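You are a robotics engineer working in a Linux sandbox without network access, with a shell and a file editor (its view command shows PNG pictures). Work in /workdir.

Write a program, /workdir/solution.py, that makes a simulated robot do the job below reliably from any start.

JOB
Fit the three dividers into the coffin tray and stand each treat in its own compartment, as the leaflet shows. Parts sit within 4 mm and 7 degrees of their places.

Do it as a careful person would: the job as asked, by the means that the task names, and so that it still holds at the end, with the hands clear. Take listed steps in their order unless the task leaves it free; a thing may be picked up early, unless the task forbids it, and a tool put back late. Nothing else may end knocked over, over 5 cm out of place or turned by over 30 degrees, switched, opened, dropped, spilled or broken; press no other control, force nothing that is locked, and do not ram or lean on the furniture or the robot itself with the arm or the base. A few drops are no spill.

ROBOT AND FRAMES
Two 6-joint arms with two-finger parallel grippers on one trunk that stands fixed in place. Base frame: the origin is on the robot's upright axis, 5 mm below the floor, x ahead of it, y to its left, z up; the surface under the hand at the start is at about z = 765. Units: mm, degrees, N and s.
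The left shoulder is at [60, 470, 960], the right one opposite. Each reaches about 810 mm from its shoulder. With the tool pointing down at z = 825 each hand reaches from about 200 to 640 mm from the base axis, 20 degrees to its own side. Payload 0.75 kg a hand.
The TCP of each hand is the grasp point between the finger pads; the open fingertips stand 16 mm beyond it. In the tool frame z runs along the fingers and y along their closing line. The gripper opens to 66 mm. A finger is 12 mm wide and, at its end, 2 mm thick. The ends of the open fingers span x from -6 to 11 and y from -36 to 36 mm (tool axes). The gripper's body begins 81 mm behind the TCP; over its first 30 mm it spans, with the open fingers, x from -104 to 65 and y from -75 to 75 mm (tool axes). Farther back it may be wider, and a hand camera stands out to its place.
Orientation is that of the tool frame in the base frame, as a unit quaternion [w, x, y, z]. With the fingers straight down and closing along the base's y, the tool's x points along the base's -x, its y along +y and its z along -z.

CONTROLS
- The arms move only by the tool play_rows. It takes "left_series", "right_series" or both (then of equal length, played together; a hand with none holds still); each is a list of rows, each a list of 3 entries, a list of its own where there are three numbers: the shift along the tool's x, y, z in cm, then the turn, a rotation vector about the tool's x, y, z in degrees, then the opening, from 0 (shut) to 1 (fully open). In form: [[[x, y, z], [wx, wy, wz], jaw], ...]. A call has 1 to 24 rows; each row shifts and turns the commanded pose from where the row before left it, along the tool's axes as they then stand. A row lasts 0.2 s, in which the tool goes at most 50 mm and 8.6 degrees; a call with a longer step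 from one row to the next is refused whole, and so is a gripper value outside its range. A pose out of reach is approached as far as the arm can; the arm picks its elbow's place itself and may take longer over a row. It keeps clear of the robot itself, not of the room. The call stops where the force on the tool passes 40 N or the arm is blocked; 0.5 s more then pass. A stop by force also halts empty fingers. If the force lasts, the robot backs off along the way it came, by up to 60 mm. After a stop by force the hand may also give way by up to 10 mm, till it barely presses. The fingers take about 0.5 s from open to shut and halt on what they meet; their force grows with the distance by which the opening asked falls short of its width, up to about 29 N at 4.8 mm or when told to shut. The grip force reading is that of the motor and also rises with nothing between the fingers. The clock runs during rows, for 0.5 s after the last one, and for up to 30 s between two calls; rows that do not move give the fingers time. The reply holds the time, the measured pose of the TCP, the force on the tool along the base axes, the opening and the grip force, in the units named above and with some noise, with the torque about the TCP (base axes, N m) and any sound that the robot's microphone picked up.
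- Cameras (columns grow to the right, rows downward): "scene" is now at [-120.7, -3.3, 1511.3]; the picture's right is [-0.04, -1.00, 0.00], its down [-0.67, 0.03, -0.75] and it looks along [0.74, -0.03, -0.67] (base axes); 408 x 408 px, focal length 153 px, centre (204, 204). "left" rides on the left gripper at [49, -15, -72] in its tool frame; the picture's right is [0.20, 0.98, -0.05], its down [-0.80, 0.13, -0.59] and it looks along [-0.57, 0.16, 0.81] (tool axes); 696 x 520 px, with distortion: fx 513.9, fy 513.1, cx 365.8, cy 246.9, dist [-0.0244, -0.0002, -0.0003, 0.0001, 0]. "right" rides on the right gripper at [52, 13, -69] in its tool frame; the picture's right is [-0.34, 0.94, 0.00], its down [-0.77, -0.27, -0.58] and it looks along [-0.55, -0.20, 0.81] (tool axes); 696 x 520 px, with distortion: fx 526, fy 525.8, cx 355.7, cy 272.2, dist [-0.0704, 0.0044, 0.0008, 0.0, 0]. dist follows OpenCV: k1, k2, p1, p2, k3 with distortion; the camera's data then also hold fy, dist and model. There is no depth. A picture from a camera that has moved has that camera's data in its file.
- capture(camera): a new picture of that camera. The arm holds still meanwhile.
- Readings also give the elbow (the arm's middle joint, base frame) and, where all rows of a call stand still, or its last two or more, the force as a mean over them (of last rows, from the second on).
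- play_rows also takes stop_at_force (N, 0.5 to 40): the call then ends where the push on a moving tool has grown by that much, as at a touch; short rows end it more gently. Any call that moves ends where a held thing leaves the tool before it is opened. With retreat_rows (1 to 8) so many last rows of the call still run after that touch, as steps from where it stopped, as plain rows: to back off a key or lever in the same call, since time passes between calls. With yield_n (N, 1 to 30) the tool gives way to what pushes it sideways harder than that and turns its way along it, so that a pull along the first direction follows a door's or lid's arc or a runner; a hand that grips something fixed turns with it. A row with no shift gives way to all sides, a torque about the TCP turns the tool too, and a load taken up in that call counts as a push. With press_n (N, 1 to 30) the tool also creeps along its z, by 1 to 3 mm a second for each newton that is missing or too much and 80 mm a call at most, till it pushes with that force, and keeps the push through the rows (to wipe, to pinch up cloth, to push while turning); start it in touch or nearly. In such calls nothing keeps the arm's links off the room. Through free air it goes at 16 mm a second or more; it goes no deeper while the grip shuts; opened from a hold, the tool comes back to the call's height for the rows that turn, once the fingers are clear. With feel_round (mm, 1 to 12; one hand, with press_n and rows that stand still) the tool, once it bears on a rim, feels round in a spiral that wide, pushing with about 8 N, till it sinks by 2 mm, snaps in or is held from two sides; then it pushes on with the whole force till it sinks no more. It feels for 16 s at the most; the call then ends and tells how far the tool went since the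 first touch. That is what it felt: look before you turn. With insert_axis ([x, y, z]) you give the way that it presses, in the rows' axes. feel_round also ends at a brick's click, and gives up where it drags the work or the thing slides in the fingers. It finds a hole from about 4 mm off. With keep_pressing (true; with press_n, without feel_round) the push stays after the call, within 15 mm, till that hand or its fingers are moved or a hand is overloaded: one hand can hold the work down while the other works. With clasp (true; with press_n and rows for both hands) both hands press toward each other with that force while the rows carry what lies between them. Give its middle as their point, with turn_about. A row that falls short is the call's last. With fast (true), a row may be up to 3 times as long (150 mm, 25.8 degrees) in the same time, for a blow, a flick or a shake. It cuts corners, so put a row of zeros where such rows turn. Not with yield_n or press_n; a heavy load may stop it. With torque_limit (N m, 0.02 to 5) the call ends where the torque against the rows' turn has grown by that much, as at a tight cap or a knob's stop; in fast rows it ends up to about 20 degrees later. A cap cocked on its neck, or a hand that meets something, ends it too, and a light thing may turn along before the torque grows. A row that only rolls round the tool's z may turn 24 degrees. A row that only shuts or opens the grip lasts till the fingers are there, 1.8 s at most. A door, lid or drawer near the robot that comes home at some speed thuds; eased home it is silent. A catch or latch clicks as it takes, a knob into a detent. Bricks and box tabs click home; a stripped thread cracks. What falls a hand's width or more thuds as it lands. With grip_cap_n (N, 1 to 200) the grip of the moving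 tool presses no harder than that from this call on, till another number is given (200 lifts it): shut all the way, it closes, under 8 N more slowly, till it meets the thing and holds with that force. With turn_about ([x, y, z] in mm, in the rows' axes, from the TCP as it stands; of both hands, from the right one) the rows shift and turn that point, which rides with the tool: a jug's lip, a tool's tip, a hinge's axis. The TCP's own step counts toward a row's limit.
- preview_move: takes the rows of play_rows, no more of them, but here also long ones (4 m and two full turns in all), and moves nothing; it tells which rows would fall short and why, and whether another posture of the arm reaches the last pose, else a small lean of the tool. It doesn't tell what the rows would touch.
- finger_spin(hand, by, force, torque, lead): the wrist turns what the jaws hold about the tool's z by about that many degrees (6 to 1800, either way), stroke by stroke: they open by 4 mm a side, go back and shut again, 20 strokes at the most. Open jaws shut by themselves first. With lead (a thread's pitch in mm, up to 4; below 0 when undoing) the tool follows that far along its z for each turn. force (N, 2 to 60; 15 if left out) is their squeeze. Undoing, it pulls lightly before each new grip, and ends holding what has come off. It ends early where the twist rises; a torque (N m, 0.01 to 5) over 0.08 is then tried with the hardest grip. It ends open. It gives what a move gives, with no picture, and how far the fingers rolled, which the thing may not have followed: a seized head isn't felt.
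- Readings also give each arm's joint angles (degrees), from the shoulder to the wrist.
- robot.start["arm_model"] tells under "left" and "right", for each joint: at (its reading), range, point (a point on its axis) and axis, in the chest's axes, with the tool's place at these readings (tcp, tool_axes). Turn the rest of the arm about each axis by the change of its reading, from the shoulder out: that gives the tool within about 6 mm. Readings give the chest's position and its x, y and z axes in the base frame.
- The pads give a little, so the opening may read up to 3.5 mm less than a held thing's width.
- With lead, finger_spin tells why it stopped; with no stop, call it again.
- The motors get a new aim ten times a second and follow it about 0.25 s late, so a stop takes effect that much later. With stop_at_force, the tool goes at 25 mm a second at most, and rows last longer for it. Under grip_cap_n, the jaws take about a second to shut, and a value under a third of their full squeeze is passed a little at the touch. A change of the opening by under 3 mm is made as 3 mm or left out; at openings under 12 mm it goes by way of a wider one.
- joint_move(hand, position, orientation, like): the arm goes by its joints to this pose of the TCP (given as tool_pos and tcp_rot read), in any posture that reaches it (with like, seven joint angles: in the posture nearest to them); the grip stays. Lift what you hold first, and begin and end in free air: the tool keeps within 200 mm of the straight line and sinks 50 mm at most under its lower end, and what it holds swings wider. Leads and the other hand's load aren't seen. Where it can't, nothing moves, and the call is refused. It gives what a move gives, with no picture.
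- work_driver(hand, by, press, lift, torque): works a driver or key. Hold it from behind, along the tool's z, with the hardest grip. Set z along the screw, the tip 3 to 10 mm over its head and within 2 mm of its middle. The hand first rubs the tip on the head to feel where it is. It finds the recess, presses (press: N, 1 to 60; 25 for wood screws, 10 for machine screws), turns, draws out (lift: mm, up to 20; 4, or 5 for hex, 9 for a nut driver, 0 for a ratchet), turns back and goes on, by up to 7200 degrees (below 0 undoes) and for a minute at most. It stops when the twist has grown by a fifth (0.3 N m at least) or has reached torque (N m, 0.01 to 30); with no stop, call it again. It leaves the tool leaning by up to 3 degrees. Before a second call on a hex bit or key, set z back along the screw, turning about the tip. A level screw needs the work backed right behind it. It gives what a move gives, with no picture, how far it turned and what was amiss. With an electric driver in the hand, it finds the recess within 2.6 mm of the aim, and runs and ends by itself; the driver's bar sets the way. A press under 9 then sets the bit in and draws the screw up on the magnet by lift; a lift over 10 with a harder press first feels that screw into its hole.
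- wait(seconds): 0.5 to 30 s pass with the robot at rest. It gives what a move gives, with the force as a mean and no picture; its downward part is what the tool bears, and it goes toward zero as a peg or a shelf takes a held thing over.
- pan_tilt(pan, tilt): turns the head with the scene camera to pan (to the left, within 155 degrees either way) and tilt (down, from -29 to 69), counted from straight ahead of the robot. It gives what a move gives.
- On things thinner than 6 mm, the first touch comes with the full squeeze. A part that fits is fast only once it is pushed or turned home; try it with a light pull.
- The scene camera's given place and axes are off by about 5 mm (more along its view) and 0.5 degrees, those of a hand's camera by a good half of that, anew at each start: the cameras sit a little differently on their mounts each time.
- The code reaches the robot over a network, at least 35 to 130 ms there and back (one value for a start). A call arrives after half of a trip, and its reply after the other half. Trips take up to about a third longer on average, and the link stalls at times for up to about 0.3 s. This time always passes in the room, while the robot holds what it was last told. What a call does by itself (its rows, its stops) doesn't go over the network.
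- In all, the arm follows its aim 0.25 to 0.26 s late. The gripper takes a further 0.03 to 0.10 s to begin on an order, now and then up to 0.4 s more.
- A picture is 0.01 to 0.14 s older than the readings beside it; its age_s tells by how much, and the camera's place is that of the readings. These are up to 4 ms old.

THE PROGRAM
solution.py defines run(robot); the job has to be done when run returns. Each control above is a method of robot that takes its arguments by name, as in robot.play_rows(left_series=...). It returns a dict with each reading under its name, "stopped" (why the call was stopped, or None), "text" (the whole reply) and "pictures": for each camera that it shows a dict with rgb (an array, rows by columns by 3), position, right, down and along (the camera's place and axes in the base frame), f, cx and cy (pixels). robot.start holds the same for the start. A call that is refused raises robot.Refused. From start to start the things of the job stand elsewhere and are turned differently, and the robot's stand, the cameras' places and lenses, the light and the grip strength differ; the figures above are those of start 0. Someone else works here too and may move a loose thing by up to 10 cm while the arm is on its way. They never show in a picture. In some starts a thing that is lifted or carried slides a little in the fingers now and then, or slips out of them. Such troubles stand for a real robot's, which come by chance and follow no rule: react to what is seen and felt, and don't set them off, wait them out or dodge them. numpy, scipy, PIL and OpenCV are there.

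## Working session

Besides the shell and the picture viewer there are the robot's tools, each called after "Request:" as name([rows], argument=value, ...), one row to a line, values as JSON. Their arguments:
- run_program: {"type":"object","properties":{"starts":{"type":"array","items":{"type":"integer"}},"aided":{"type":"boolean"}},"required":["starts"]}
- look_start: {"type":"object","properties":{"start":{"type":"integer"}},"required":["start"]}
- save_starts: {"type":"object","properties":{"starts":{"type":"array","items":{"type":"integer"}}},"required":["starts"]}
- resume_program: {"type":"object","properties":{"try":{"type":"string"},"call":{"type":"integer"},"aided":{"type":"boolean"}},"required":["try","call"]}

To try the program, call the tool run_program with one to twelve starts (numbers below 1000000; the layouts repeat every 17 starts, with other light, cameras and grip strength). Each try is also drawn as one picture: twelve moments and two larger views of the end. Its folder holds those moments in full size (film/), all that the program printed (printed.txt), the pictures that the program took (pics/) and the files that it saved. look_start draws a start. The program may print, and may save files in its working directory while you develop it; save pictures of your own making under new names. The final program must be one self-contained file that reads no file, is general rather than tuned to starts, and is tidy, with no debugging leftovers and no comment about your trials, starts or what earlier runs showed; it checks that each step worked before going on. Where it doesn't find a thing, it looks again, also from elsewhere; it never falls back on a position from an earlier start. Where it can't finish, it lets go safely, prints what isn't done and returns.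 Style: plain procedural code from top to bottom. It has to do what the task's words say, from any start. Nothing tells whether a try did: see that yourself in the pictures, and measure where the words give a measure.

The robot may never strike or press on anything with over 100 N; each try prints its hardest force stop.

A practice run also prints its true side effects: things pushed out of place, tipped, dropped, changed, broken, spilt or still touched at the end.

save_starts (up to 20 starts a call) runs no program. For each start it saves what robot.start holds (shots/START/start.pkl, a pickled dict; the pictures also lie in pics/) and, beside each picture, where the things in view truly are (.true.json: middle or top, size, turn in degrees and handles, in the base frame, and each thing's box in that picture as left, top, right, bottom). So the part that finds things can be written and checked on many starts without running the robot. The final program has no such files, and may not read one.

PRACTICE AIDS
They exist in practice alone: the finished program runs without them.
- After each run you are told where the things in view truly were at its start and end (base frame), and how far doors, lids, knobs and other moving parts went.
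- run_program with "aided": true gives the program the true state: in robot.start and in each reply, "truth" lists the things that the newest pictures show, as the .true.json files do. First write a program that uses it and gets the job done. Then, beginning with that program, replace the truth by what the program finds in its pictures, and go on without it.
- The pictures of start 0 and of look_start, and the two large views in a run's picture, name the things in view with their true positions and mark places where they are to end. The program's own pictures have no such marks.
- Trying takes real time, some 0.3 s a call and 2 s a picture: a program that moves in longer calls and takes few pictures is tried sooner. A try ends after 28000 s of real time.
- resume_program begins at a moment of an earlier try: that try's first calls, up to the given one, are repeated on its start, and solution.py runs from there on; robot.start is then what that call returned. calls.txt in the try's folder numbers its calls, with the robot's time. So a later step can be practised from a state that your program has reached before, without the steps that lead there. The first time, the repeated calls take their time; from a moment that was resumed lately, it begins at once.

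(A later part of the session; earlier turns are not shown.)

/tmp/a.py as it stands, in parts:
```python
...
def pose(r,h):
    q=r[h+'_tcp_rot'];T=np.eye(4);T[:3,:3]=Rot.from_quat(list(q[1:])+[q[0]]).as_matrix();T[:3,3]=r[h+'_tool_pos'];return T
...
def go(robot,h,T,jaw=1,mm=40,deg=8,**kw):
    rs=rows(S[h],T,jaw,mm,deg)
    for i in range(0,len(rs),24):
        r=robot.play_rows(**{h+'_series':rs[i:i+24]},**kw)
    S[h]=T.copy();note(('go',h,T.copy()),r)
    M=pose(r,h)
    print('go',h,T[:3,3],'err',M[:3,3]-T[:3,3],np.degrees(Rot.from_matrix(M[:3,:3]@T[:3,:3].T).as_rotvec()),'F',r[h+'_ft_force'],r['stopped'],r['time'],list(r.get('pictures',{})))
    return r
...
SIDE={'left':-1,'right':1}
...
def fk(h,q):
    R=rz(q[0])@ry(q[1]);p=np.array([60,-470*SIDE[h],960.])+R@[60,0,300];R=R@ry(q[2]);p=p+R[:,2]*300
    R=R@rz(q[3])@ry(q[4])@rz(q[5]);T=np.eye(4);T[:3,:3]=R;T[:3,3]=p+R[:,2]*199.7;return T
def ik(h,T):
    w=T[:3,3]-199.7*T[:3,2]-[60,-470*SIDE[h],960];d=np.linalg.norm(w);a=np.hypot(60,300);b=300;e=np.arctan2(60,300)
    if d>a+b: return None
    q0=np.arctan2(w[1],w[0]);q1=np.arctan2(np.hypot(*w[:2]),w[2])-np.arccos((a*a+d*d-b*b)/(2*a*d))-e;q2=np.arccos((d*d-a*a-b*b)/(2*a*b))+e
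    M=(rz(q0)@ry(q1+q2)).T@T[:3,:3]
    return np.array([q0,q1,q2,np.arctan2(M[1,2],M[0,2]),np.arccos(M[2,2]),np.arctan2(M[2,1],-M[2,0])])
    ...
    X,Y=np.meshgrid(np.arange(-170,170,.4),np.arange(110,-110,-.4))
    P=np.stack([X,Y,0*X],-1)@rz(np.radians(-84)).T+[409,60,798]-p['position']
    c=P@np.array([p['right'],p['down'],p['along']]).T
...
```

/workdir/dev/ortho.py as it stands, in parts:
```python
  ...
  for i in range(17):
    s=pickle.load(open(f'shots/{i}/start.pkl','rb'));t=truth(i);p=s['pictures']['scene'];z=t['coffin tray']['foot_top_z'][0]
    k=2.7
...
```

View /workdir/v/a.png

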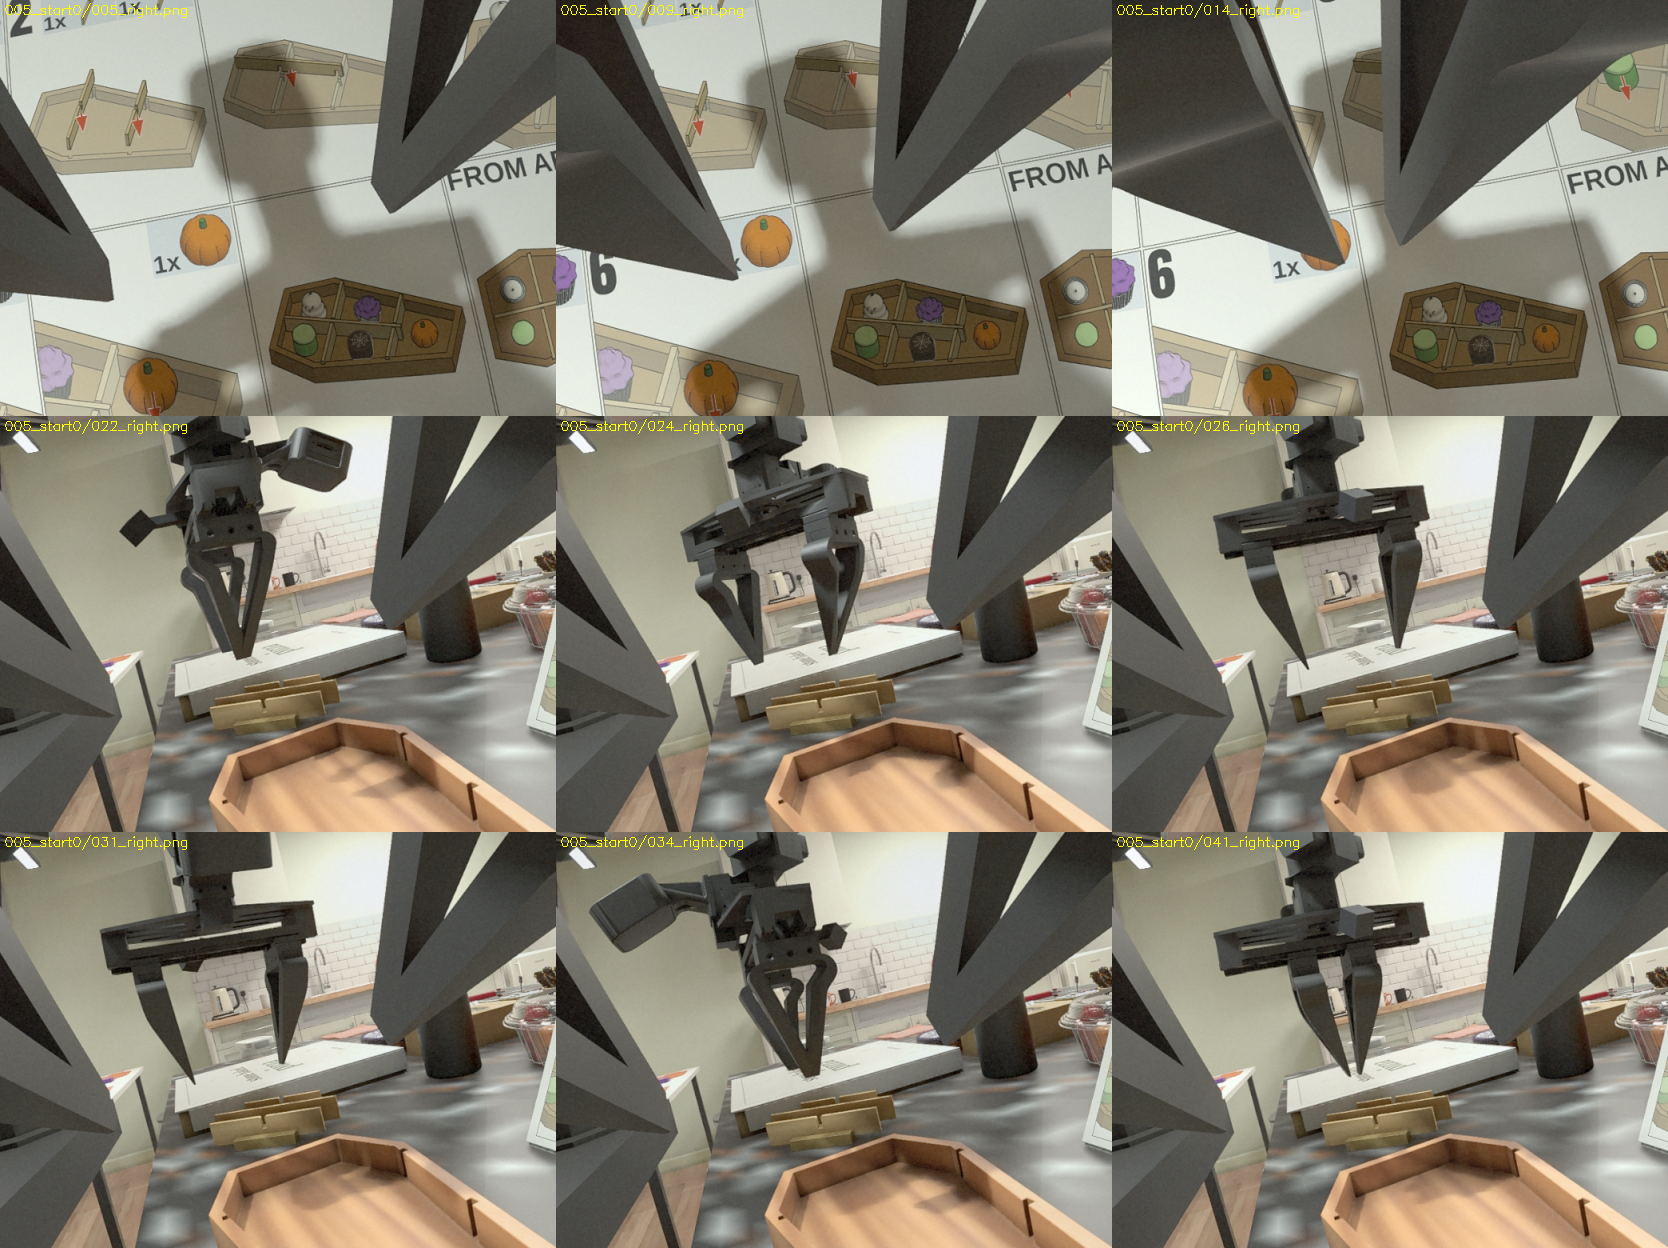

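```bash
cd /workdir; mkdir -p src; cat > dev/vis0.py <<'EOF'
from scipy.spatial import ConvexHull
RNG=np.random.default_rng(0)
def frame(d):
    T=np.eye(4);T[:3,:3]=cv2.Rodrigues(np.array(d[3:6],float))[0];T[:3,3]=d[:3];return T
def unframe(T): return np.r_[T[:3,3],Rot.from_matrix(T[:3,:3]).as_rotvec()]
def apply(T,P): return P@T[:3,:3].T+T[:3,3]
inv=np.linalg.inv
def project(pic,P):
    z=np.maximum(P[...,2],1);x=np.clip(P[...,0]/z,-1.4,1.4);y=np.clip(P[...,1]/z,-1.4,1.4)
    k1,k2,p1,p2,k3=pic.get('dist',np.zeros(5));r=x*x+y*y;g=1+r*(k1+r*(k2+r*k3))
    return np.stack([pic['f']*(x*g+2*p1*x*y+p2*(r+2*x*x))+pic['cx']-.5,pic.get('fy',pic['f'])*(y*g+p1*(r+2*y*y)+2*p2*x*y)+pic['cy']-.5],-1)
def campose(p):
    T=np.eye(4);T[:3,:3]=Rot.from_matrix(np.array([p['right'],p['down'],p['along']]).T).as_matrix();T[:3,3]=p['position'];return T
def solid(pts): return np.unique(ConvexHull(pts).equations.round(6),axis=0)
def hidden(P,eye,solids,grow=-0.15):
    out=np.zeros(len(P),bool)
    for E in solids:
        a=P@E[:,:3].T+E[:,3]-grow;b=(eye-P)@E[:,:3].T;t=-a/np.where(np.abs(b)<1e-9,1e-9,b)
        out|=np.where(b<0,t,0).max(1).clip(0)<np.where(b>=0,t,1).min(1).clip(None,1)
    return out
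def sample(segs,step=3.,counts=None):
    P,D,I=[],[],[]
    for i,(a,b) in enumerate(segs):
        a=np.array(a,float);b=np.array(b,float);l=np.linalg.norm(b-a);n=max(2,int(l/step)) if counts is None else counts[i]
        P.append(a+(b-a)*((np.arange(n)+1)/(n+1))[:,None]);D.append(np.tile((b-a)/l,(n,1)));I+=[i]*n
    return np.vstack(P),np.vstack(D),np.array(I)
RADII=(24,12,6,3,1.5)
def prepare(pic,mask=None):
    im=cv2.GaussianBlur(np.log(pic['rgb'].astype('f4')+40),(0,0),0.8)
    gx=cv2.Scharr(im,-1,1,0)/32;gy=cv2.Scharr(im,-1,0,1)/32;pic['gx'],pic['gy']=gx,gy
    xx,xy,yy=[cv2.GaussianBlur((a*b).mean(2),(0,0),.7) for a,b in((gx,gx),(gx,gy),(gy,gy))]
    m=[np.sqrt(np.maximum(xx*np.cos(a)**2+2*xy*np.cos(a)*np.sin(a)+yy*np.sin(a)**2,0)).astype('f4') for a in np.arange(12)*np.pi/12]
    maps=np.zeros((len(RADII),12)+xx.shape,'u1')
    for k in range(12):
        e=np.maximum(m[k]-np.maximum(cv2.GaussianBlur(m[k],(0,0),3),2*m[(k+6)%12])-0.002,0);e=(255*e/(e+0.008)).astype('u1')
        for l,r in enumerate(RADII):
            n=int(r/2)*2+1
            maps[l,k]=cv2.blur(cv2.dilate(e,np.ones((n,n),'u1')),(n,n))
    if mask is not None: maps[:,:,mask]=90
    maps[:,:,[0,-1]]=90;maps[...,[0,-1]]=90
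    pic['maps']=maps;pic['mask']=mask
def linearise(pic,G,P,D):
    uv=project(pic,apply(G,P));t=project(pic,apply(G,P+.1*D))-uv;t/=np.linalg.norm(t,axis=1,keepdims=True)+1e-9
    J=np.stack([(project(pic,apply(G@frame(1e-4*e),P))-uv)/1e-4 for e in np.eye(6)],-1)
    return uv,np.c_[-t[:,1],t[:,0]],J
def inside(pic,uv,m):
    H,W=pic['rgb'].shape[:2];return (uv[:,0]>m)&(uv[:,1]>m)&(uv[:,0]<W-1-m)&(uv[:,1]<H-1-m)
def search(pic,G,S,P,D):
    uv,n,J=linearise(pic,G,P,D);H,W=pic['rgb'].shape[:2];Si=inv(S)
    sp=np.sqrt(np.einsum('nia,ab,nib->n',J,S,J));keep=np.flatnonzero(inside(pic,uv,-sp))
    if len(keep)<8: return np.zeros(6)
    keep=keep[::1+len(keep)//260];P,n,J=P[keep],n[keep],J[keep];spread=np.median(sp[keep])
    o=np.rint(np.arctan2(n[:,1],n[:,0])*12/np.pi).astype(int)%12;Jn=np.einsum('ni,nia->na',n,J);M=Jn.T@Jn/len(P)
    first=min(sum(r>spread*.8 for r in RADII),len(RADII)-1)
    cand=np.vstack([np.zeros(6),RNG.standard_normal((2500,6))@np.linalg.cholesky(S).T*RNG.uniform(.3,1.4,(2500,1))])
    for l in np.repeat(np.arange(first,len(RADII)),3):
        Q=np.einsum('kij,nj->kni',Rot.from_rotvec(cand[:,3:]).as_matrix(),P,optimize=True)+cand[:,None,:3]
        p=np.rint(project(pic,apply(G,Q).astype('f4'))).astype(int)
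        score=pic['maps'][l][o,p[...,1].clip(0,H-1),p[...,0].clip(0,W-1)].mean(1)/255*min(len(P),150)-.5*np.einsum('ka,ab,kb->k',cand,Si,cand)
        best=cand[np.argsort(-score)[:40]]
        step=np.linalg.cholesky(inv(2*Si+M*6/RADII[l]**2))
        cand=np.vstack([best,np.repeat(best,15,0)+RNG.standard_normal((600,6))@step.T])
    return best[0]
def edge_offsets(pic,uv,n,reach):
    s=np.arange(-reach-1,reach+1.01,.5);t=np.c_[n[:,1],-n[:,0]]
    g=0
    for k in(-1.5,0,1.5):
        xy=(uv[:,None]+s[None,:,None]*n[:,None]+k*t[:,None]).astype('f4')
        g=g+cv2.remap(pic['gx'],xy,None,cv2.INTER_CUBIC)*n[:,None,:1]+cv2.remap(pic['gy'],xy,None,cv2.INTER_CUBIC)*n[:,None,1:]
    g=np.sqrt((g**2).mean(2))/3;a,b,c=g[:,1:-3],g[:,2:-2],g[:,3:-1]
    v=np.where((b>=a)&(b>c),b/(b+.02)*np.exp(-.5*(s[2:-2]/(.7*reach))**2),0);k=v.argmax(1);i=np.arange(len(k))
    a,b,c=a[i,k],b[i,k],c[i,k]
    return s[2:-2][k]+(.25*(a-c)/np.minimum(a-2*b+c,-1e-9)).clip(-.5,.5),np.where(v[i,k]>0,b*b/(b*b+.015**2),0)
def usable(pic,uv):
    k=inside(pic,uv,4)
    if pic['mask'] is not None: k[k]=~pic['mask'][uv[k,1].astype(int),uv[k,0].astype(int)]
    return k
def refine(pic,G,S,d,P,D,I):
    Si=inv(S)
    for reach in(4,3,2,2):
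        uv,n,J=linearise(pic,G@frame(d),P,D);k=usable(pic,uv)
        if k.sum()<8: return None
        Jn=np.einsum('ni,nia->na',n[k],J[k]);r,w0=edge_offsets(pic,uv[k],n[k],reach);e=np.zeros(6)
        for _ in range(4):
            w=w0/(1+((r-Jn@e)/(.35*reach))**2)**2
            ww=w/(.3**2+.15**2*np.bincount(I[k],w)[I[k]]);A=Jn.T@(Jn*ww[:,None])
            e=np.linalg.solve(A+Si,Jn.T@(ww*r)-Si@d)
        d=unframe(frame(d)@frame(e))
    good=(np.abs(r-Jn@e)<1)&(w0>.3)
    return dict(d=d,A=A,k=k,q=good.mean(),n=good.sum(),tgt=uv[k]+r[:,None]*n[k],nrm=n[k],w=w,good=good,res=r-Jn@e)
def tray_shape(p):
    hw,sx,sw,fw,wall,H,fl,x1,x2,sl,y1,y2=p;L=134.5
    O=np.array([[-L,-hw],[sx,-sw],[L,-fw],[L,fw],[sx,sw],[-L,hw]])
    e=np.roll(O,-1,0)-O;nn=np.c_[-e[:,1],e[:,0]]/np.linalg.norm(e,axis=1)[:,None]
    N=np.array([O[i]+np.linalg.solve([nn[i-1],nn[i]],[wall,wall]) for i in range(6)])
    segs=[];sol=[solid([[*o,z] for o in O for z in(0,fl)])]
    for i in range(6):
        j=(i+1)%6
        segs+=[([*O[i],H],[*O[j],H]),([*N[i],H],[*N[j],H]),([*O[i],0],[*O[j],0]),([*N[i],fl],[*N[j],fl]),([*O[i],0],[*O[i],H])]
        sol.append(solid([[*o,z] for o in(O[i],O[j],N[i],N[j]) for z in(0,H)]))
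    for x,y in((x1,y1),(x2,y2)):
        for s in(-1,1):
            segs.append(([x-sl/2,s*y,H],[x+sl/2,s*y,H]))
            for u in(x-sl/2,x+sl/2):
                v=s*np.interp(u,N[[4,3],0],N[[4,3],1]);segs+=[([u,v,H],[u,s*y,H]),([u,v,H],[u,v,fl])]
    return segs,sol
def draw(pic,uv,good=None,im=None):
    im=pic['rgb'][...,::-1].copy() if im is None else im
    for i,p in enumerate(uv): cv2.circle(im,(int(p[0]*8),int(p[1]*8)),7,(0,255,0) if good is None or good[i] else (255,0,255),-1,cv2.LINE_AA,3)
    return im
def tile(ims,cols,sc,out):
    ims=[cv2.resize(i[::-1,::-1],None,fx=sc,fy=sc,interpolation=cv2.INTER_AREA) for i in ims]
    while len(ims)%cols: ims.append(ims[0]*0)
    cv2.imwrite(out,np.vstack([np.hstack(ims[i:i+cols]) for i in range(0,len(ims),cols)]))
def truepose(t):
    return frame([*t['centre'][:2],t['foot_top_z'][0],0,0,np.radians(t['yaw'])])
def views(run):
    L=pickle.load(open(f'runs/{run}/log.pkl','rb'));T={};out=[]
    for t,r in L:
        for x in r.get('truth',[]): T[x['name']]=x
    for t,r in L:
        if t[0]!='cap': last=(t,r)
        elif t[1]!='scene': out.append((t[1],r['pictures'][t[1]],last[1],last[0]))
    return out,T
def finger_mask(pic,Tct,gap,grow=8):
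    m=np.zeros(pic['rgb'].shape[:2],'u1')
    for s in(-1,1):
        pts=np.array([[x,s*(gap/2+y),z] for z,x0,x1,th in((16,-4,8,2),(-45,-24,26,20)) for x in(x0,x1) for y in(0,th)]+[[x,s*(gap/2+y),-58] for x in(-26,26) for y in (0,20)])
        C=apply(Tct,pts);f=np.linspace(0,1,12)[:,None,None,None];C=(C[:,None]*f+C[None]*(1-f)).reshape(-1,3);C=C[(np.abs(C[:,:2]).max(1)<1.3*C[:,2])]
        cv2.fillConvexPoly(m,cv2.convexHull(project(pic,C).astype('i4')),1)
    return cv2.dilate(m,np.ones((2*grow+1,)*2,'u1'))>0
EOF
cat dev/base0.py dev/kin0.py dev/vis0.py - > /tmp/a.py <<'EOF'
import time
p0=np.array([54,-65.5,82,45,9.5,33,6,-53,38,6,74,57.5])
segs,sol=tray_shape(p0);P,D,I=sample(segs)
ims=[];data=[]
for run in('004_start0','004_start1','004_start3','004_start6','004_start14'):
    V,T=views(run);s=T['coffin tray']['size'][0]/269;W=truepose(T['coffin tray'])
    for vi,(h,pic,r,tag) in enumerate(V):
        C=campose(pic);G=inv(C)@W;G[:3,3]/=s
        if not inside(pic,project(pic,G[None,:3,3]),60)[0]: continue
        t0=time.time();prepare(pic,finger_mask(pic,inv(C)@pose(r,h),r[h+'_opening']));t1=time.time()
        B=inv(G)@inv(C)@pose(r,h)@frame([0,0,-50,0,0,0]);Hh=np.array([unframe(B@frame(1e-4*e)@inv(B))/1e-4 for e in np.eye(6)]).T
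        Sg=Hh@np.diag([7,7,7,.045,.045,.045])**2@Hh.T
        v=~hidden(P,inv(G)[:3,3],sol);d=search(pic,G,Sg,P[v],D[v]);v=~hidden(P,inv(G@frame(d))[:3,3],sol);t2=time.time()
        f=refine(pic,G,Sg,d,P[v],D[v],I[v]);G2=G@frame(f['d'])
        if f['q']<.6 or vi%9==0: 
            ims.append(draw(pic,project(pic,apply(G2,P[v][f['k']])),f['good']));ims[-1][pic['mask'],0]+=40
            print(run,vi,h,round(f['q'],2),f['n'],np.array([t1-t0,t2-t1,time.time()-t2]))
        del pic['maps'];data.append((run,vi,G2,f['q']))
print(len(data));pickle.dump(data,open('dev/trayfits.pkl','wb'))
tile(ims[:20],5,.48,'v/a.png')
EOF
python3 /tmp/a.py
```

```text
004_start0 0 left 0.73 420 [0.13 0.17 0.02]
004_start0 9 left 0.58 177 [0.09 0.1  0.01]
004_start0 10 left 0.53 200 [0.09 0.1  0.02]
004_start0 27 right 0.71 308 [0.12 0.19 0.02]
004_start1 0 left 0.81 485 [0.1  0.13 0.02]
004_start1 9 left 0.65 262 [0.08 0.11 0.02]
004_start1 27 right 0.82 330 [0.09 0.1  0.02]
004_start1 29 right 0.49 227 [0.09 0.13 0.02]
004_start3 0 left 0.73 489 [0.09 0.1  0.02]
004_start3 9 left 0.72 256 [0.09 0.14 0.02]
004_start3 27 right 0.79 389 [0.08 0.11 0.02]
004_start6 0 left 0.79 518 [0.1  0.11 0.02]
004_start6 9 left 0.79 268 [0.09 0.13 0.02]
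004_start6 27 right 0.79 343 [0.09 0.12 0.02]
004_start6 29 right 0.58 234 [0.09 0.11 0.02]
004_start14 0 left 0.82 473 [0.09 0.14 0.02]
004_start14 9 left 0.77 350 [0.09 0.11 0.02]
004_start14 27 right 0.69 361 [0.09 0.13 0.02]
142
```

View /workdir/v/a.png

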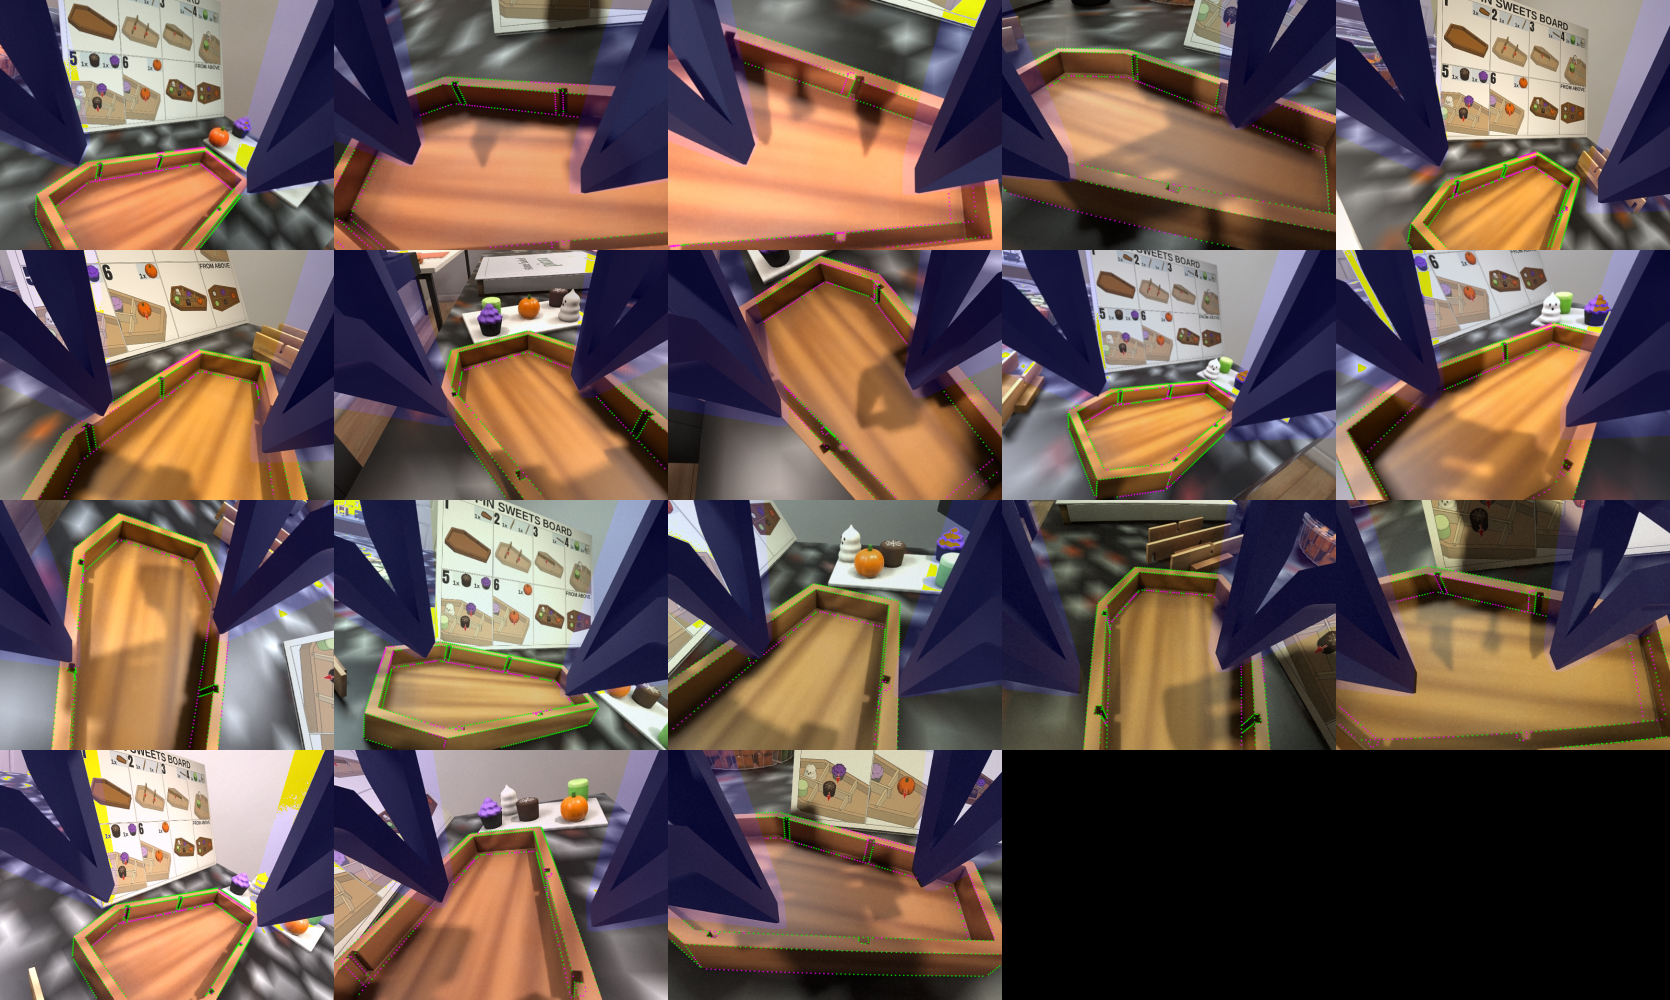

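```bash
cd /workdir; cat > dev/cal0.py <<'EOF'
def calibrate(shape,p,items,iters=5,step=3.,prior=2.,names=None):
    # items: dicts with pic,G,S,(occl: solids in thing frame),(arg)
    p=np.array(p,float);p00=p.copy()
    for it in range(iters):
        A=np.eye(len(p))/prior**2;b=(p00-p)/prior**2;qs=[];rs=[]
        for x in items:
            arg=x.get('arg',());segs,sol=shape(p,*arg);P,D,I=sample(segs,step);cnt=np.bincount(I)
            dP=np.stack([(sample(shape(p+1e-3*e,*arg)[0],step,cnt)[0]-P)/1e-3 for e in np.eye(len(p))],-1)
            pic=x['pic'];G=x['G']@frame(x.setdefault('d',np.zeros(6)));v=~hidden(P,inv(G)[:3,3],sol+x.get('occl',[]))
            f=refine(pic,x['G'],x['S'],x['d'],P[v],D[v],I[v])
            if f is None: continue
            x['d']=f['d'];G=x['G']@frame(f['d']);x['f']=f;x['uv']=project(pic,apply(G,P[v][f['k']]));qs.append(f['q']);rs.append(f['res'][f['good']])
            uv,n,J=linearise(pic,G,P[v],D[v]);k=usable(pic,uv);reach=5 if it<2 else 3 if it<3 else 2
            r,w=edge_offsets(pic,uv[k],n[k],reach);w=w/(1+(r/(.5*reach))**2)**2;w=w/(.3**2+.15**2*np.bincount(I[v][k],w)[I[v][k]])
            Jn=np.einsum('ni,nia->na',n[k],J[k]);Jp=np.einsum('na,nap->np',Jn[:,:3],dP[v][k]);Si=inv(x['S'])
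            U=inv(Jn.T@(Jn*w[:,None])+Si);Wm=Jp.T@(Jn*w[:,None])
            A+=Jp.T@(Jp*w[:,None])-Wm@U@Wm.T;b+=Jp.T@(w*r)-Wm@U@(Jn.T@(w*r)-Si@x['d'])
        p+=np.linalg.solve(A,b)
    print(p,'q',np.mean(qs).round(3),np.min(qs).round(2),'rms',np.concatenate(rs).std().round(2))
    return p
EOF
cat dev/base0.py dev/kin0.py dev/vis0.py dev/cal0.py - > /tmp/a.py <<'EOF'
p=np.array([54,-65.5,82,45,9.5,33,6,-53,38,6,74,57.5])
data=pickle.load(open('dev/trayfits.pkl','rb'));out=[]
for run in('004_start0','004_start1','004_start3','004_start6','004_start14'):
    V,T=views(run);items=[]
    for rn,vi,G,q in data:
        if rn!=run: continue
        h,pic,r,tag=V[vi];prepare(pic,finger_mask(pic,inv(campose(pic))@pose(r,h),r[h+'_opening']));del pic['maps']
        items.append(dict(pic=pic,G=G,S=np.diag([5,5,5,.03,.03,.03])**2,vi=vi))
    p=calibrate(tray_shape,p,items,6)
    out+=[(run,x['vi'],x['G']@frame(x['d']),x['f']['q'],x['f']['A']) for x in items]
pickle.dump(out,open('dev/trayfits2.pkl','wb'))
EOF
python3 /tmp/a.py
```

```text
[ 54.63 -65.    82.12  46.12   9.73  32.14   6.52 -51.94  39.78   6.    74.35  57.67] q 0.838 0.62 rms 0.35
[ 54.62 -64.9   82.06  46.12   9.68  32.35   9.01 -51.92  39.86   6.08  74.44  57.74] q 0.926 0.64 rms 0.28
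[ 54.54 -64.7   82.13  46.14   9.74  32.25   9.15 -51.82  39.9    5.98  74.37  57.72] q 0.931 0.86 rms 0.33
[ 54.57 -64.92  82.07  46.16   9.72  32.23   9.07 -51.77  39.94   6.    74.38  57.68] q 0.917 0.61 rms 0.31
[ 54.52 -64.8   82.09  46.09   9.65  32.17   8.99 -51.79  39.93   6.04  74.48  57.77] q 0.934 0.81 rms 0.31
```

```bash
cd /workdir; cat >> dev/vis0.py <<'EOF'
TRAYP=np.array([54.57,-64.85,82.08,46.13,9.7,32.25,9.05,-51.8,39.9,6.0,74.4,57.72])
EOF
cat dev/base0.py dev/kin0.py dev/vis0.py dev/cal0.py - > /tmp/a.py <<'EOF'
segs,sol=tray_shape(TRAYP);P,D,I=sample(segs)
data=[]
for run in('004_start0','004_start1','004_start3','004_start6','004_start14','005_start0'):
    V,T=views(run);s=T['coffin tray']['size'][0]/269;W=truepose(T['coffin tray'])
    for vi,(h,pic,r,tag) in enumerate(V):
        C=campose(pic);G=inv(C)@W;G[:3,3]/=s
        if not inside(pic,project(pic,G[None,:3,3]),60)[0]: continue
        prepare(pic,finger_mask(pic,inv(C)@pose(r,h),r[h+'_opening']))
        B=inv(G)@inv(C)@pose(r,h)@frame([0,0,-50,0,0,0]);Hh=np.array([unframe(B@frame(1e-4*e)@inv(B))/1e-4 for e in np.eye(6)]).T
        Sg=Hh@np.diag([7,7,7,.045,.045,.045])**2@Hh.T
        v=~hidden(P,inv(G)[:3,3],sol);d=search(pic,G,Sg,P[v],D[v]);v=~hidden(P,inv(G@frame(d))[:3,3],sol)
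        f=refine(pic,G,Sg,d,P[v],D[v],I[v]);G2=G@frame(f['d'])
        if f['q']<.8: print(run,vi,f['q'],f['n'])
        for k in('maps','gx','gy','mask'): del pic[k]
        data.append(dict(run=run,vi=vi,h=h,G=G2,q=f['q'],A=f['A'],C=C,M=pose(r,h),cmd=tag[2],s=s,W=W))
pickle.dump(data,open('dev/trayfits2.pkl','wb'))
print(np.median([np.sqrt(np.diag(inv(x['A'])))*[1,1,1,57,57,57] for x in data],0))
EOF
python3 /tmp/a.py
cat dev/base0.py dev/kin0.py dev/vis0.py - > /tmp/b.py <<'EOF'
from scipy.optimize import least_squares
data=pickle.load(open('dev/trayfits2.pkl','rb'))
for run in('004_start0','004_start1','004_start3','004_start6','004_start14'):
    X=[x for x in data if x['run']==run and x['q']>.8];mount={}
    for h in SIDE: mount[h]=frame(np.mean([unframe(inv(x['M'])@x['C']) for x in X if x['h']==h],0))
    for x in X: x['qm']=ik(x['h'],x['C']@inv(mount[x['h']]));x['qc']=ik(x['h'],x['cmd'])
    def res(p,show=False):
        out=[]
        for x in X:
            h=x['h'];u=p[5:17] if h=='left' else p[17:29];G=x['G'].copy();G[:3,3]*=x['s']*(1+p[4]/100)
            Ct=x['W']@frame([*p[:3],0,0,p[3]/57.3])@inv(G);Tt=Ct@inv(mount[h]@frame(u[6:]*[1,1,1,1/57.3,1/57.3,1/57.3]))
            e=unframe(inv(fk(h,x['qm']+np.radians(u[:6])))@Tt)*[1,1,1,57.3,57.3,57.3];out.append(e/[1,1,1,.3,.3,.3])
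            if show and run=='004_start1': print(h,'e',e,'dq',np.degrees(ik(h,Tt)-x['qm']),'q',np.degrees(x['qm']).round(0))
        if show: print('rms',np.std(out,0)*[1,1,1,.3,.3,.3])
        return np.r_[np.ravel(out),p/np.r_[.5,.5,.5,.4,.2,np.tile([3]*6+[2,2,3,.3,.3,.3],2)]]
    p=least_squares(res,np.zeros(29)).x;print(run,p[:5],'\n L',p[5:17],'\n R',p[17:]);res(p,True)
EOF
python3 /tmp/b.py
```

```text
004_start0 10 0.5574229691876751 199
004_start6 29 0.6091370558375635 240
005_start0 36 0.4928571428571429 138
005_start0 48 0.5539033457249071 149
005_start0 49 0.5683453237410072 158
005_start0 58 0.540650406504065 133
005_start0 61 0.5061224489795918 124
[0.05 0.06 0.09 0.07 0.04 0.03]
004_start0 [-0.13 -0.05  0.1  -0.1  -0.18] 
 L [ 1.12 -0.01 -0.23 -2.44  1.04 -2.1   1.8  -0.46  2.19 -0.02 -0.   -0.08] 
 R [-0.41 -0.1   0.23  1.08 -0.06 -3.61 -0.65  0.87  0.23 -0.01 -0.12 -0.11]
rms [0.25 0.48 0.39 0.12 0.11 0.07]
004_start1 [ 0.24  1.4   0.1   0.39 -0.1 ] 
 L [ 0.46 -0.1   0.3  -1.69 -1.26 -2.99  2.53 -2.01 -1.29 -0.1   0.13 -0.  ] 
 R [ 0.17 -0.59  0.66  0.04 -1.58 -0.15 -1.75 -2.59 -0.87  0.28 -0.01  0.05]
left e [-0.19 -0.38 -0.15 -0.07  0.02  0.12] dq [ 0.39 -0.09  0.19 -1.53 -1.17 -3.05] q [-54.  25.  81. -10.  46.  -0.]
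left e [0.96 0.76 0.1  0.23 0.01 0.04] dq [ 0.54 -0.83  1.77 -1.9  -2.14 -2.9 ] q [-66.  49.  34.   8.  78. -31.]
left e [-1.13  0.06 -0.02 -0.12 -0.03 -0.08] dq [ 0.42  0.06 -0.07 -1.52 -1.1  -3.21] q [-59.  30.  75.   1.  55.   4.]
left e [ 0.07 -0.13 -0.47  0.07 -0.16  0.02] dq [ 0.45 -0.31  0.63 -1.71 -1.56 -2.98] q [-64.  40.  57.  11.  64. -12.]
left e [ 0.07  0.92 -0.41  0.12  0.14 -0.02] dq [ 0.57 -0.37  0.69 -1.91 -1.43 -2.85] q [-69.  49.  48.  23.  64. -46.]
left e [-0.8   0.32 -0.62  0.03  0.17 -0.1 ] dq [ 0.57 -0.11  0.1  -2.   -1.02 -2.75] q [-66.  49.  55.  20.  53. -53.]
left e [-0.77 -0.38  0.38  0.03 -0.03 -0.18] dq [ 0.46  0.09 -0.04 -1.71 -1.15 -3.15] q [-62.  42.  65.   4.  51. -22.]
left e [-0.21 -0.71  0.14 -0.09 -0.13 -0.11] dq [ 0.38 -0.27  0.69 -1.61 -1.64 -3.22] q [-56.  53.  43.   3.  63.  26.]
left e [ 0.42 -0.43  0.32 -0.05 -0.02  0.14] dq [ 0.39 -0.2   0.55 -1.62 -1.45 -2.92] q [-56.  55.  42.  -9.  61.   2.]
left e [ 1.06 -0.87 -0.1  -0.13 -0.08 -0.04] dq [ 0.34 -0.84  1.83 -1.5  -2.14 -3.22] q [-56.  62.  30.   2.  69.   6.]
left e [ 0.25  0.71  0.23  0.12 -0.08  0.11] dq [ 0.53 -0.38  0.95 -1.78 -1.77 -2.78] q [-57.  58.  41.   6.  59. -28.]
left e [ 0.58  0.1   0.2  -0.17 -0.11  0.07] dq [ 0.4  -0.45  1.07 -1.52 -1.79 -2.97] q [-53.  60.  34. -12.  63.   2.]
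left e [ 0.36  1.19 -0.12  0.35  0.02  0.07] dq [ 0.72  0.06  0.   -1.98 -0.99 -2.7 ] q [-40.  32.  56.   2. 101.  25.]
left e [-0.37 -0.19  0.01 -0.16  0.1  -0.02] dq [ 0.31 -0.08  0.28 -1.39 -1.27 -3.34] q [-43.  10. 102.   6.  52.  40.]
left e [ 0.33 -0.45  0.72 -0.21  0.03 -0.06] dq [ 0.39 -0.26  0.69 -1.61 -1.7  -3.08] q [-26.  23.  87. -16.  67.  73.]
right e [-0.37 -0.38 -1.17  0.05 -0.04 -0.01] dq [ 0.14 -0.76  0.57  0.   -1.38 -0.12] q [ 26. -13. 132.  14.  38. -65.]
right e [ 0.63 -0.11  0.45 -0.04 -0.19 -0.04] dq [ 0.2  -1.02  1.44 -0.01 -2.12 -0.24] q [ 38.  37.  47.  12. 109.  23.]
right e [-0.13  0.02 -0.67 -0.18  0.24 -0.08] dq [ 0.05 -0.47  0.35  0.31 -1.28 -0.34] q [43. 32. 62.  1. 93. 35.]
right e [ 0.21  1.42  0.41 -0.09 -0.16  0.16] dq [ 0.22 -1.12  1.68  0.24 -2.14  0.18] q [ 44.  46.  38.  -7. 110. -33.]
right e [ 1.4   0.35 -0.38  0.11  0.16 -0.1 ] dq [ 0.04 -0.68  0.86 -0.04 -1.76 -0.36] q [  10.   22.  103.   38.   54. -113.]
right e [ 0.18 -0.72  0.39  0.09  0.03 -0.03] dq [ 0.14 -0.64  0.83 -0.04 -1.63 -0.24] q [33. 37. 62. 17. 92. 18.]
right e [ 0.77 -1.8   0.42 -0.16 -0.14 -0.21] dq [ 0.12 -1.34  2.12  0.05 -2.45 -0.63] q [33. 45. 50. 17. 91. 48.]
right e [-0.19  0.35  0.21 -0.08 -0.01  0.  ] dq [ 0.17 -0.55  0.64  0.12 -1.63 -0.15] q [38. 37. 69.  6. 86. 15.]
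right e [-0.3  -0.26  0.07  0.14  0.08  0.09] dq [ 0.25 -0.6   0.65 -0.12 -1.7   0.12] q [ 32.  26.  96.  19.  52. -77.]
right e [ 0.18  0.22 -0.26 -0.01  0.24 -0.16] dq [ 0.15 -0.53  0.48  0.14 -1.23 -0.38] q [37. 24. 99.  9. 47. 18.]
right e [-0.66  0.55  0.63 -0.05 -0.15  0.09] dq [ 0.2  -0.64  0.88  0.2  -1.79 -0.03] q [ 37.  48.  56.  -2.  92. -52.]
right e [ 0.1  -1.17  0.56  0.06  0.08 -0.08] dq [ 0.11 -0.7   1.02  0.06 -1.69 -0.38] q [33. 49. 56. 22. 84. 40.]
right e [-2.    0.35 -0.66 -0.31  0.23  0.01] dq [-0.3  -0.42  0.19  0.66 -1.47 -1.01] q [ 41. -16. 129. -17.  57.  47.]
right e [ 0.53  0.5   0.23  0.21 -0.22  0.15] dq [ 0.19 -0.95  1.14  0.02 -2.    0.01] q [ 11.  19.  80.   2. 101. -38.]
right e [ 0.24  0.56  0.42  0.1  -0.04  0.13] dq [ 0.2  -0.8   1.02  0.02 -1.82  0.03] q [ 14.  27.  75. -10. 101. -48.]
right e [ 0.04 -0.19 -0.33  0.06  0.05  0.07] dq [ 0.19 -0.59  0.61 -0.03 -1.54 -0.05] q [ 14.  18.  93.  -8.  79. -58.]
rms [0.66 0.67 0.44 0.14 0.13 0.1 ]
004_start3 [-0.3   0.13  0.07  0.4  -0.16] 
 L [ 0.12  0.37 -0.34  0.09  0.5   4.28  0.35 -1.59 -2.16  0.27  0.05  0.09] 
 R [ 0.99 -0.    0.18 -2.43 -0.7  -0.27  0.01 -1.95  1.6  -0.13 -0.02 -0.  ]
rms [0.57 0.54 1.08 0.11 0.18 0.09]
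004_start6 [-0.22  1.68  0.    0.14 -0.14] 
 L [-0.25 -0.35  0.71  0.06 -2.02  3.25  0.82  0.81 -3.04 -0.3  -0.18 -0.13] 
 R [-0.5  -0.01 -0.02  1.39 -0.31 -0.18  1.54  1.7  -4.38  0.2   0.07 -0.01]
rms [0.7  0.64 0.81 0.14 0.13 0.07]
004_start14 [ 1.13 -0.53  0.   -0.52  0.01] 
 L [ 0.69 -0.57  1.14 -3.04 -2.23 -1.92  0.54  0.03 -3.43  0.21 -0.12 -0.1 ] 
 R [ 0.28  0.56 -0.62 -1.85  1.68 -1.96 -3.15  2.27 -3.9   0.35  0.01  0.09]
rms [0.97 0.87 0.89 0.18 0.12 0.16]
```

```bash
cd /workdir; python3 -c "import matplotlib; print(matplotlib.__version__)"; cat dev/base0.py dev/kin0.py dev/vis0.py - > /tmp/b.py <<'EOF'
import matplotlib; matplotlib.use('Agg'); import matplotlib.pyplot as plt
data=pickle.load(open('dev/trayfits2.pkl','rb'))
fig,ax=plt.subplots(4,6,figsize=(17,10))
for hi,h in enumerate(SIDE):
    X=[x for x in data if x['run']=='005_start0' and x['h']==h and x['vi']>=16]
    mount=frame(np.mean([unframe(inv(x['M'])@x['C']) for x in X],0))
    qm=np.degrees([ik(h,x['C']@inv(mount)) for x in X]);qc=np.degrees([ik(h,x['cmd']) for x in X]);print(qc[0])
    E=np.array([unframe(inv(x['C']@inv(mount))@x['W']@inv(x['G'])@inv(mount))*[1,1,1,57.3,57.3,57.3] for x in X]);E[[x['q']<.8 for x in X]]=np.nan
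    for j in range(6):
        ax[2*hi,j].plot(qc[:,j]-qc[0,j],'.-');ax[2*hi,j].plot(qm[:,j]-qc[0,j],'.-');ax[2*hi,j].grid();ax[2*hi+1,j].plot(E[:,j],'.-');ax[2*hi+1,j].grid()
plt.tight_layout();plt.savefig('v/a.png',dpi=95)
EOF
python3 /tmp/b.py
```

```text
Traceback (most recent call last):
  File "<string>", line 1, in <module>
    import matplotlib; print(matplotlib.__version__)
    ^^^^^^^^^^^^^^^^^
ModuleNotFoundError: No module named 'matplotlib'
Traceback (most recent call last):
  File "/tmp/b.py", line 186, in <module>
    import matplotlib; matplotlib.use('Agg'); import matplotlib.pyplot as plt
    ^^^^^^^^^^^^^^^^^
ModuleNotFoundError: No module named 'matplotlib'
```

View /workdir/v/a.png

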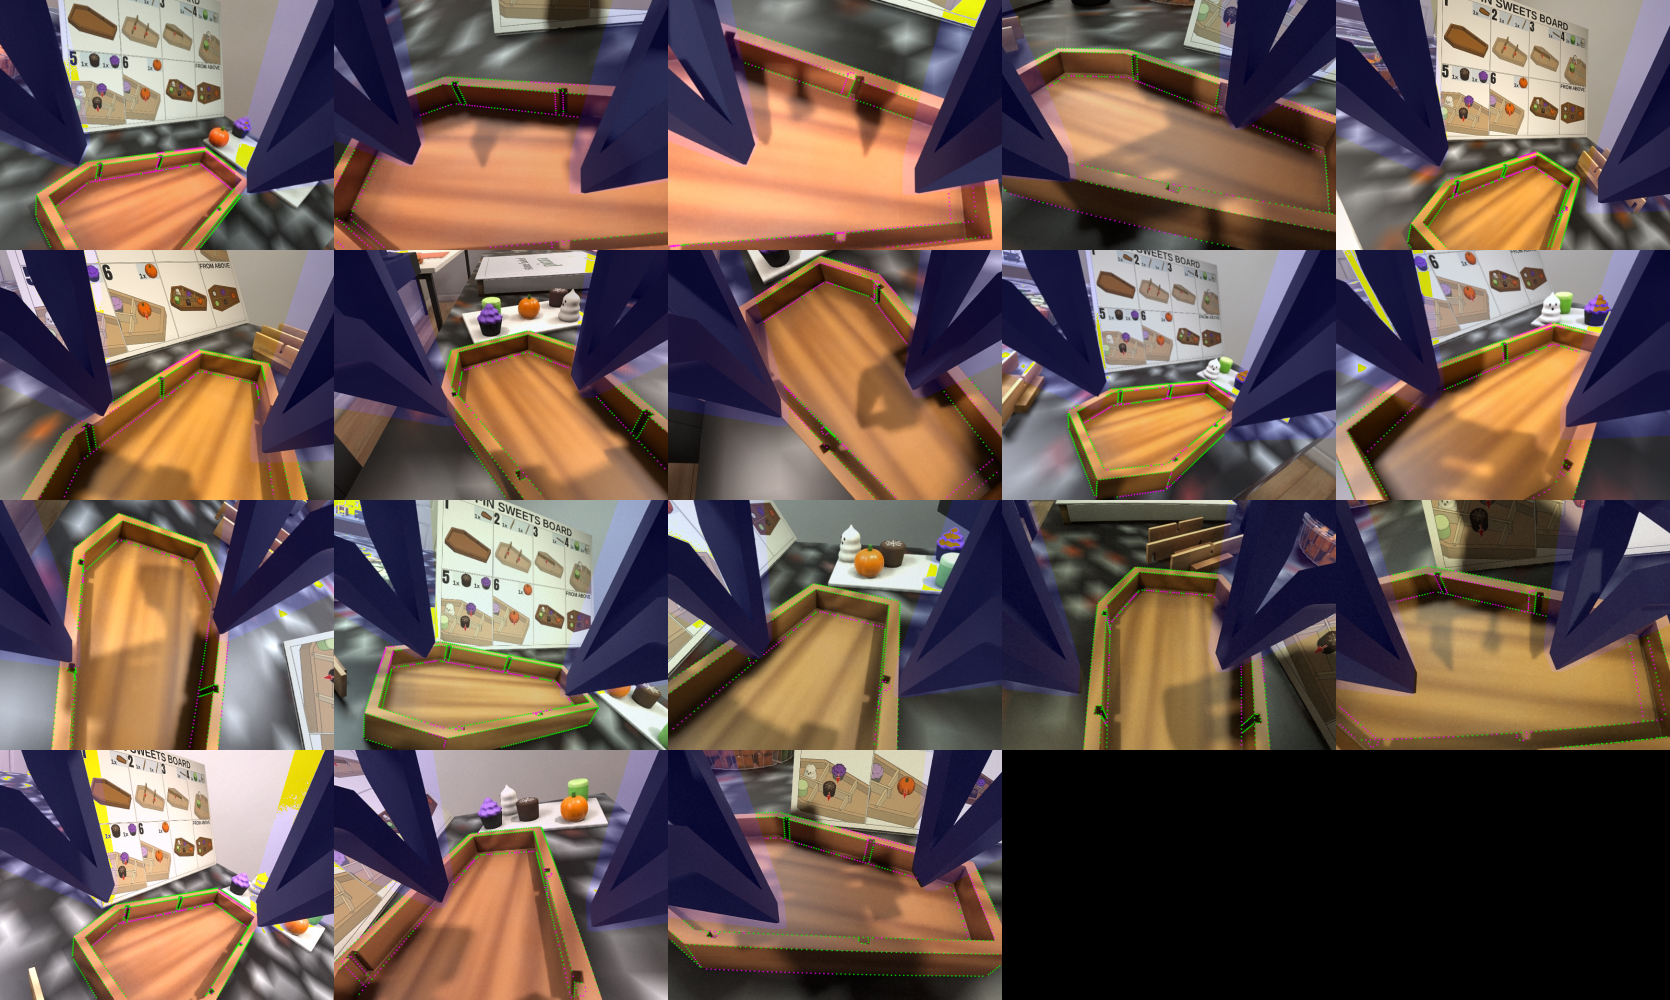

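```bash
cd /workdir
cat > dev/plot.py <<'EOF'
def plot(series,w=270,h=220):
    im=np.full((h,w,3),255,'u1');lo=np.nanmin([np.nanmin(s) for s in series]);hi=np.nanmax([np.nanmax(s) for s in series])+1e-9
    y=lambda v:int(h-12-(v-lo)/(hi-lo)*(h-24))
    if lo<0<hi: cv2.line(im,(0,y(0)),(w,y(0)),(200,200,200))
    for s,c in zip(series,[(255,0,0),(0,0,255),(0,150,0)]):
        p=[(int(5+i*(w-10)/len(s)),y(v)) for i,v in enumerate(s) if np.isfinite(v)];cv2.polylines(im,[np.array(p)],False,c,1,cv2.LINE_AA)
        for q in p: cv2.circle(im,q,2,c,-1)
    cv2.putText(im,'%.2f'%hi,(w-50,12),0,.4,0);cv2.putText(im,'%.2f'%lo,(w-50,h-4),0,.4,0);im[:,0]=0;im[0]=0;return im
EOF
cat dev/base0.py dev/kin0.py dev/vis0.py dev/plot.py - > /tmp/b.py <<'EOF'
data=pickle.load(open('dev/trayfits2.pkl','rb'));rows_=[]
for hi,h in enumerate(SIDE):
    X=[x for x in data if x['run']=='005_start0' and x['h']==h and x['vi']>=16]
    mount=frame(np.mean([unframe(inv(x['M'])@x['C']) for x in X],0))
    qm=np.degrees([ik(h,x['C']@inv(mount)) for x in X]);qc=np.degrees([ik(h,x['cmd']) for x in X]);print(qc[0])
    E=np.array([unframe(inv(x['C']@inv(mount))@x['W']@inv(x['G'])@inv(mount))*[1,1,1,57.3,57.3,57.3] for x in X]);E[[x['q']<.8 for x in X]]=np.nan
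    rows_+=[np.hstack([plot([qc[:,j]-qc[0,j],qm[:,j]-qc[0,j]]) for j in range(6)]),np.hstack([plot([E[:,j]],h=130) for j in range(6)])]
cv2.imwrite('v/a.png',np.vstack(rows_))
EOF
python3 /tmp/b.py
```

```text
[-49.48  30.28  83.75   3.98  56.6  -21.4 ]
[54.14 48.14 51.23 -0.76 70.66  4.33]
```

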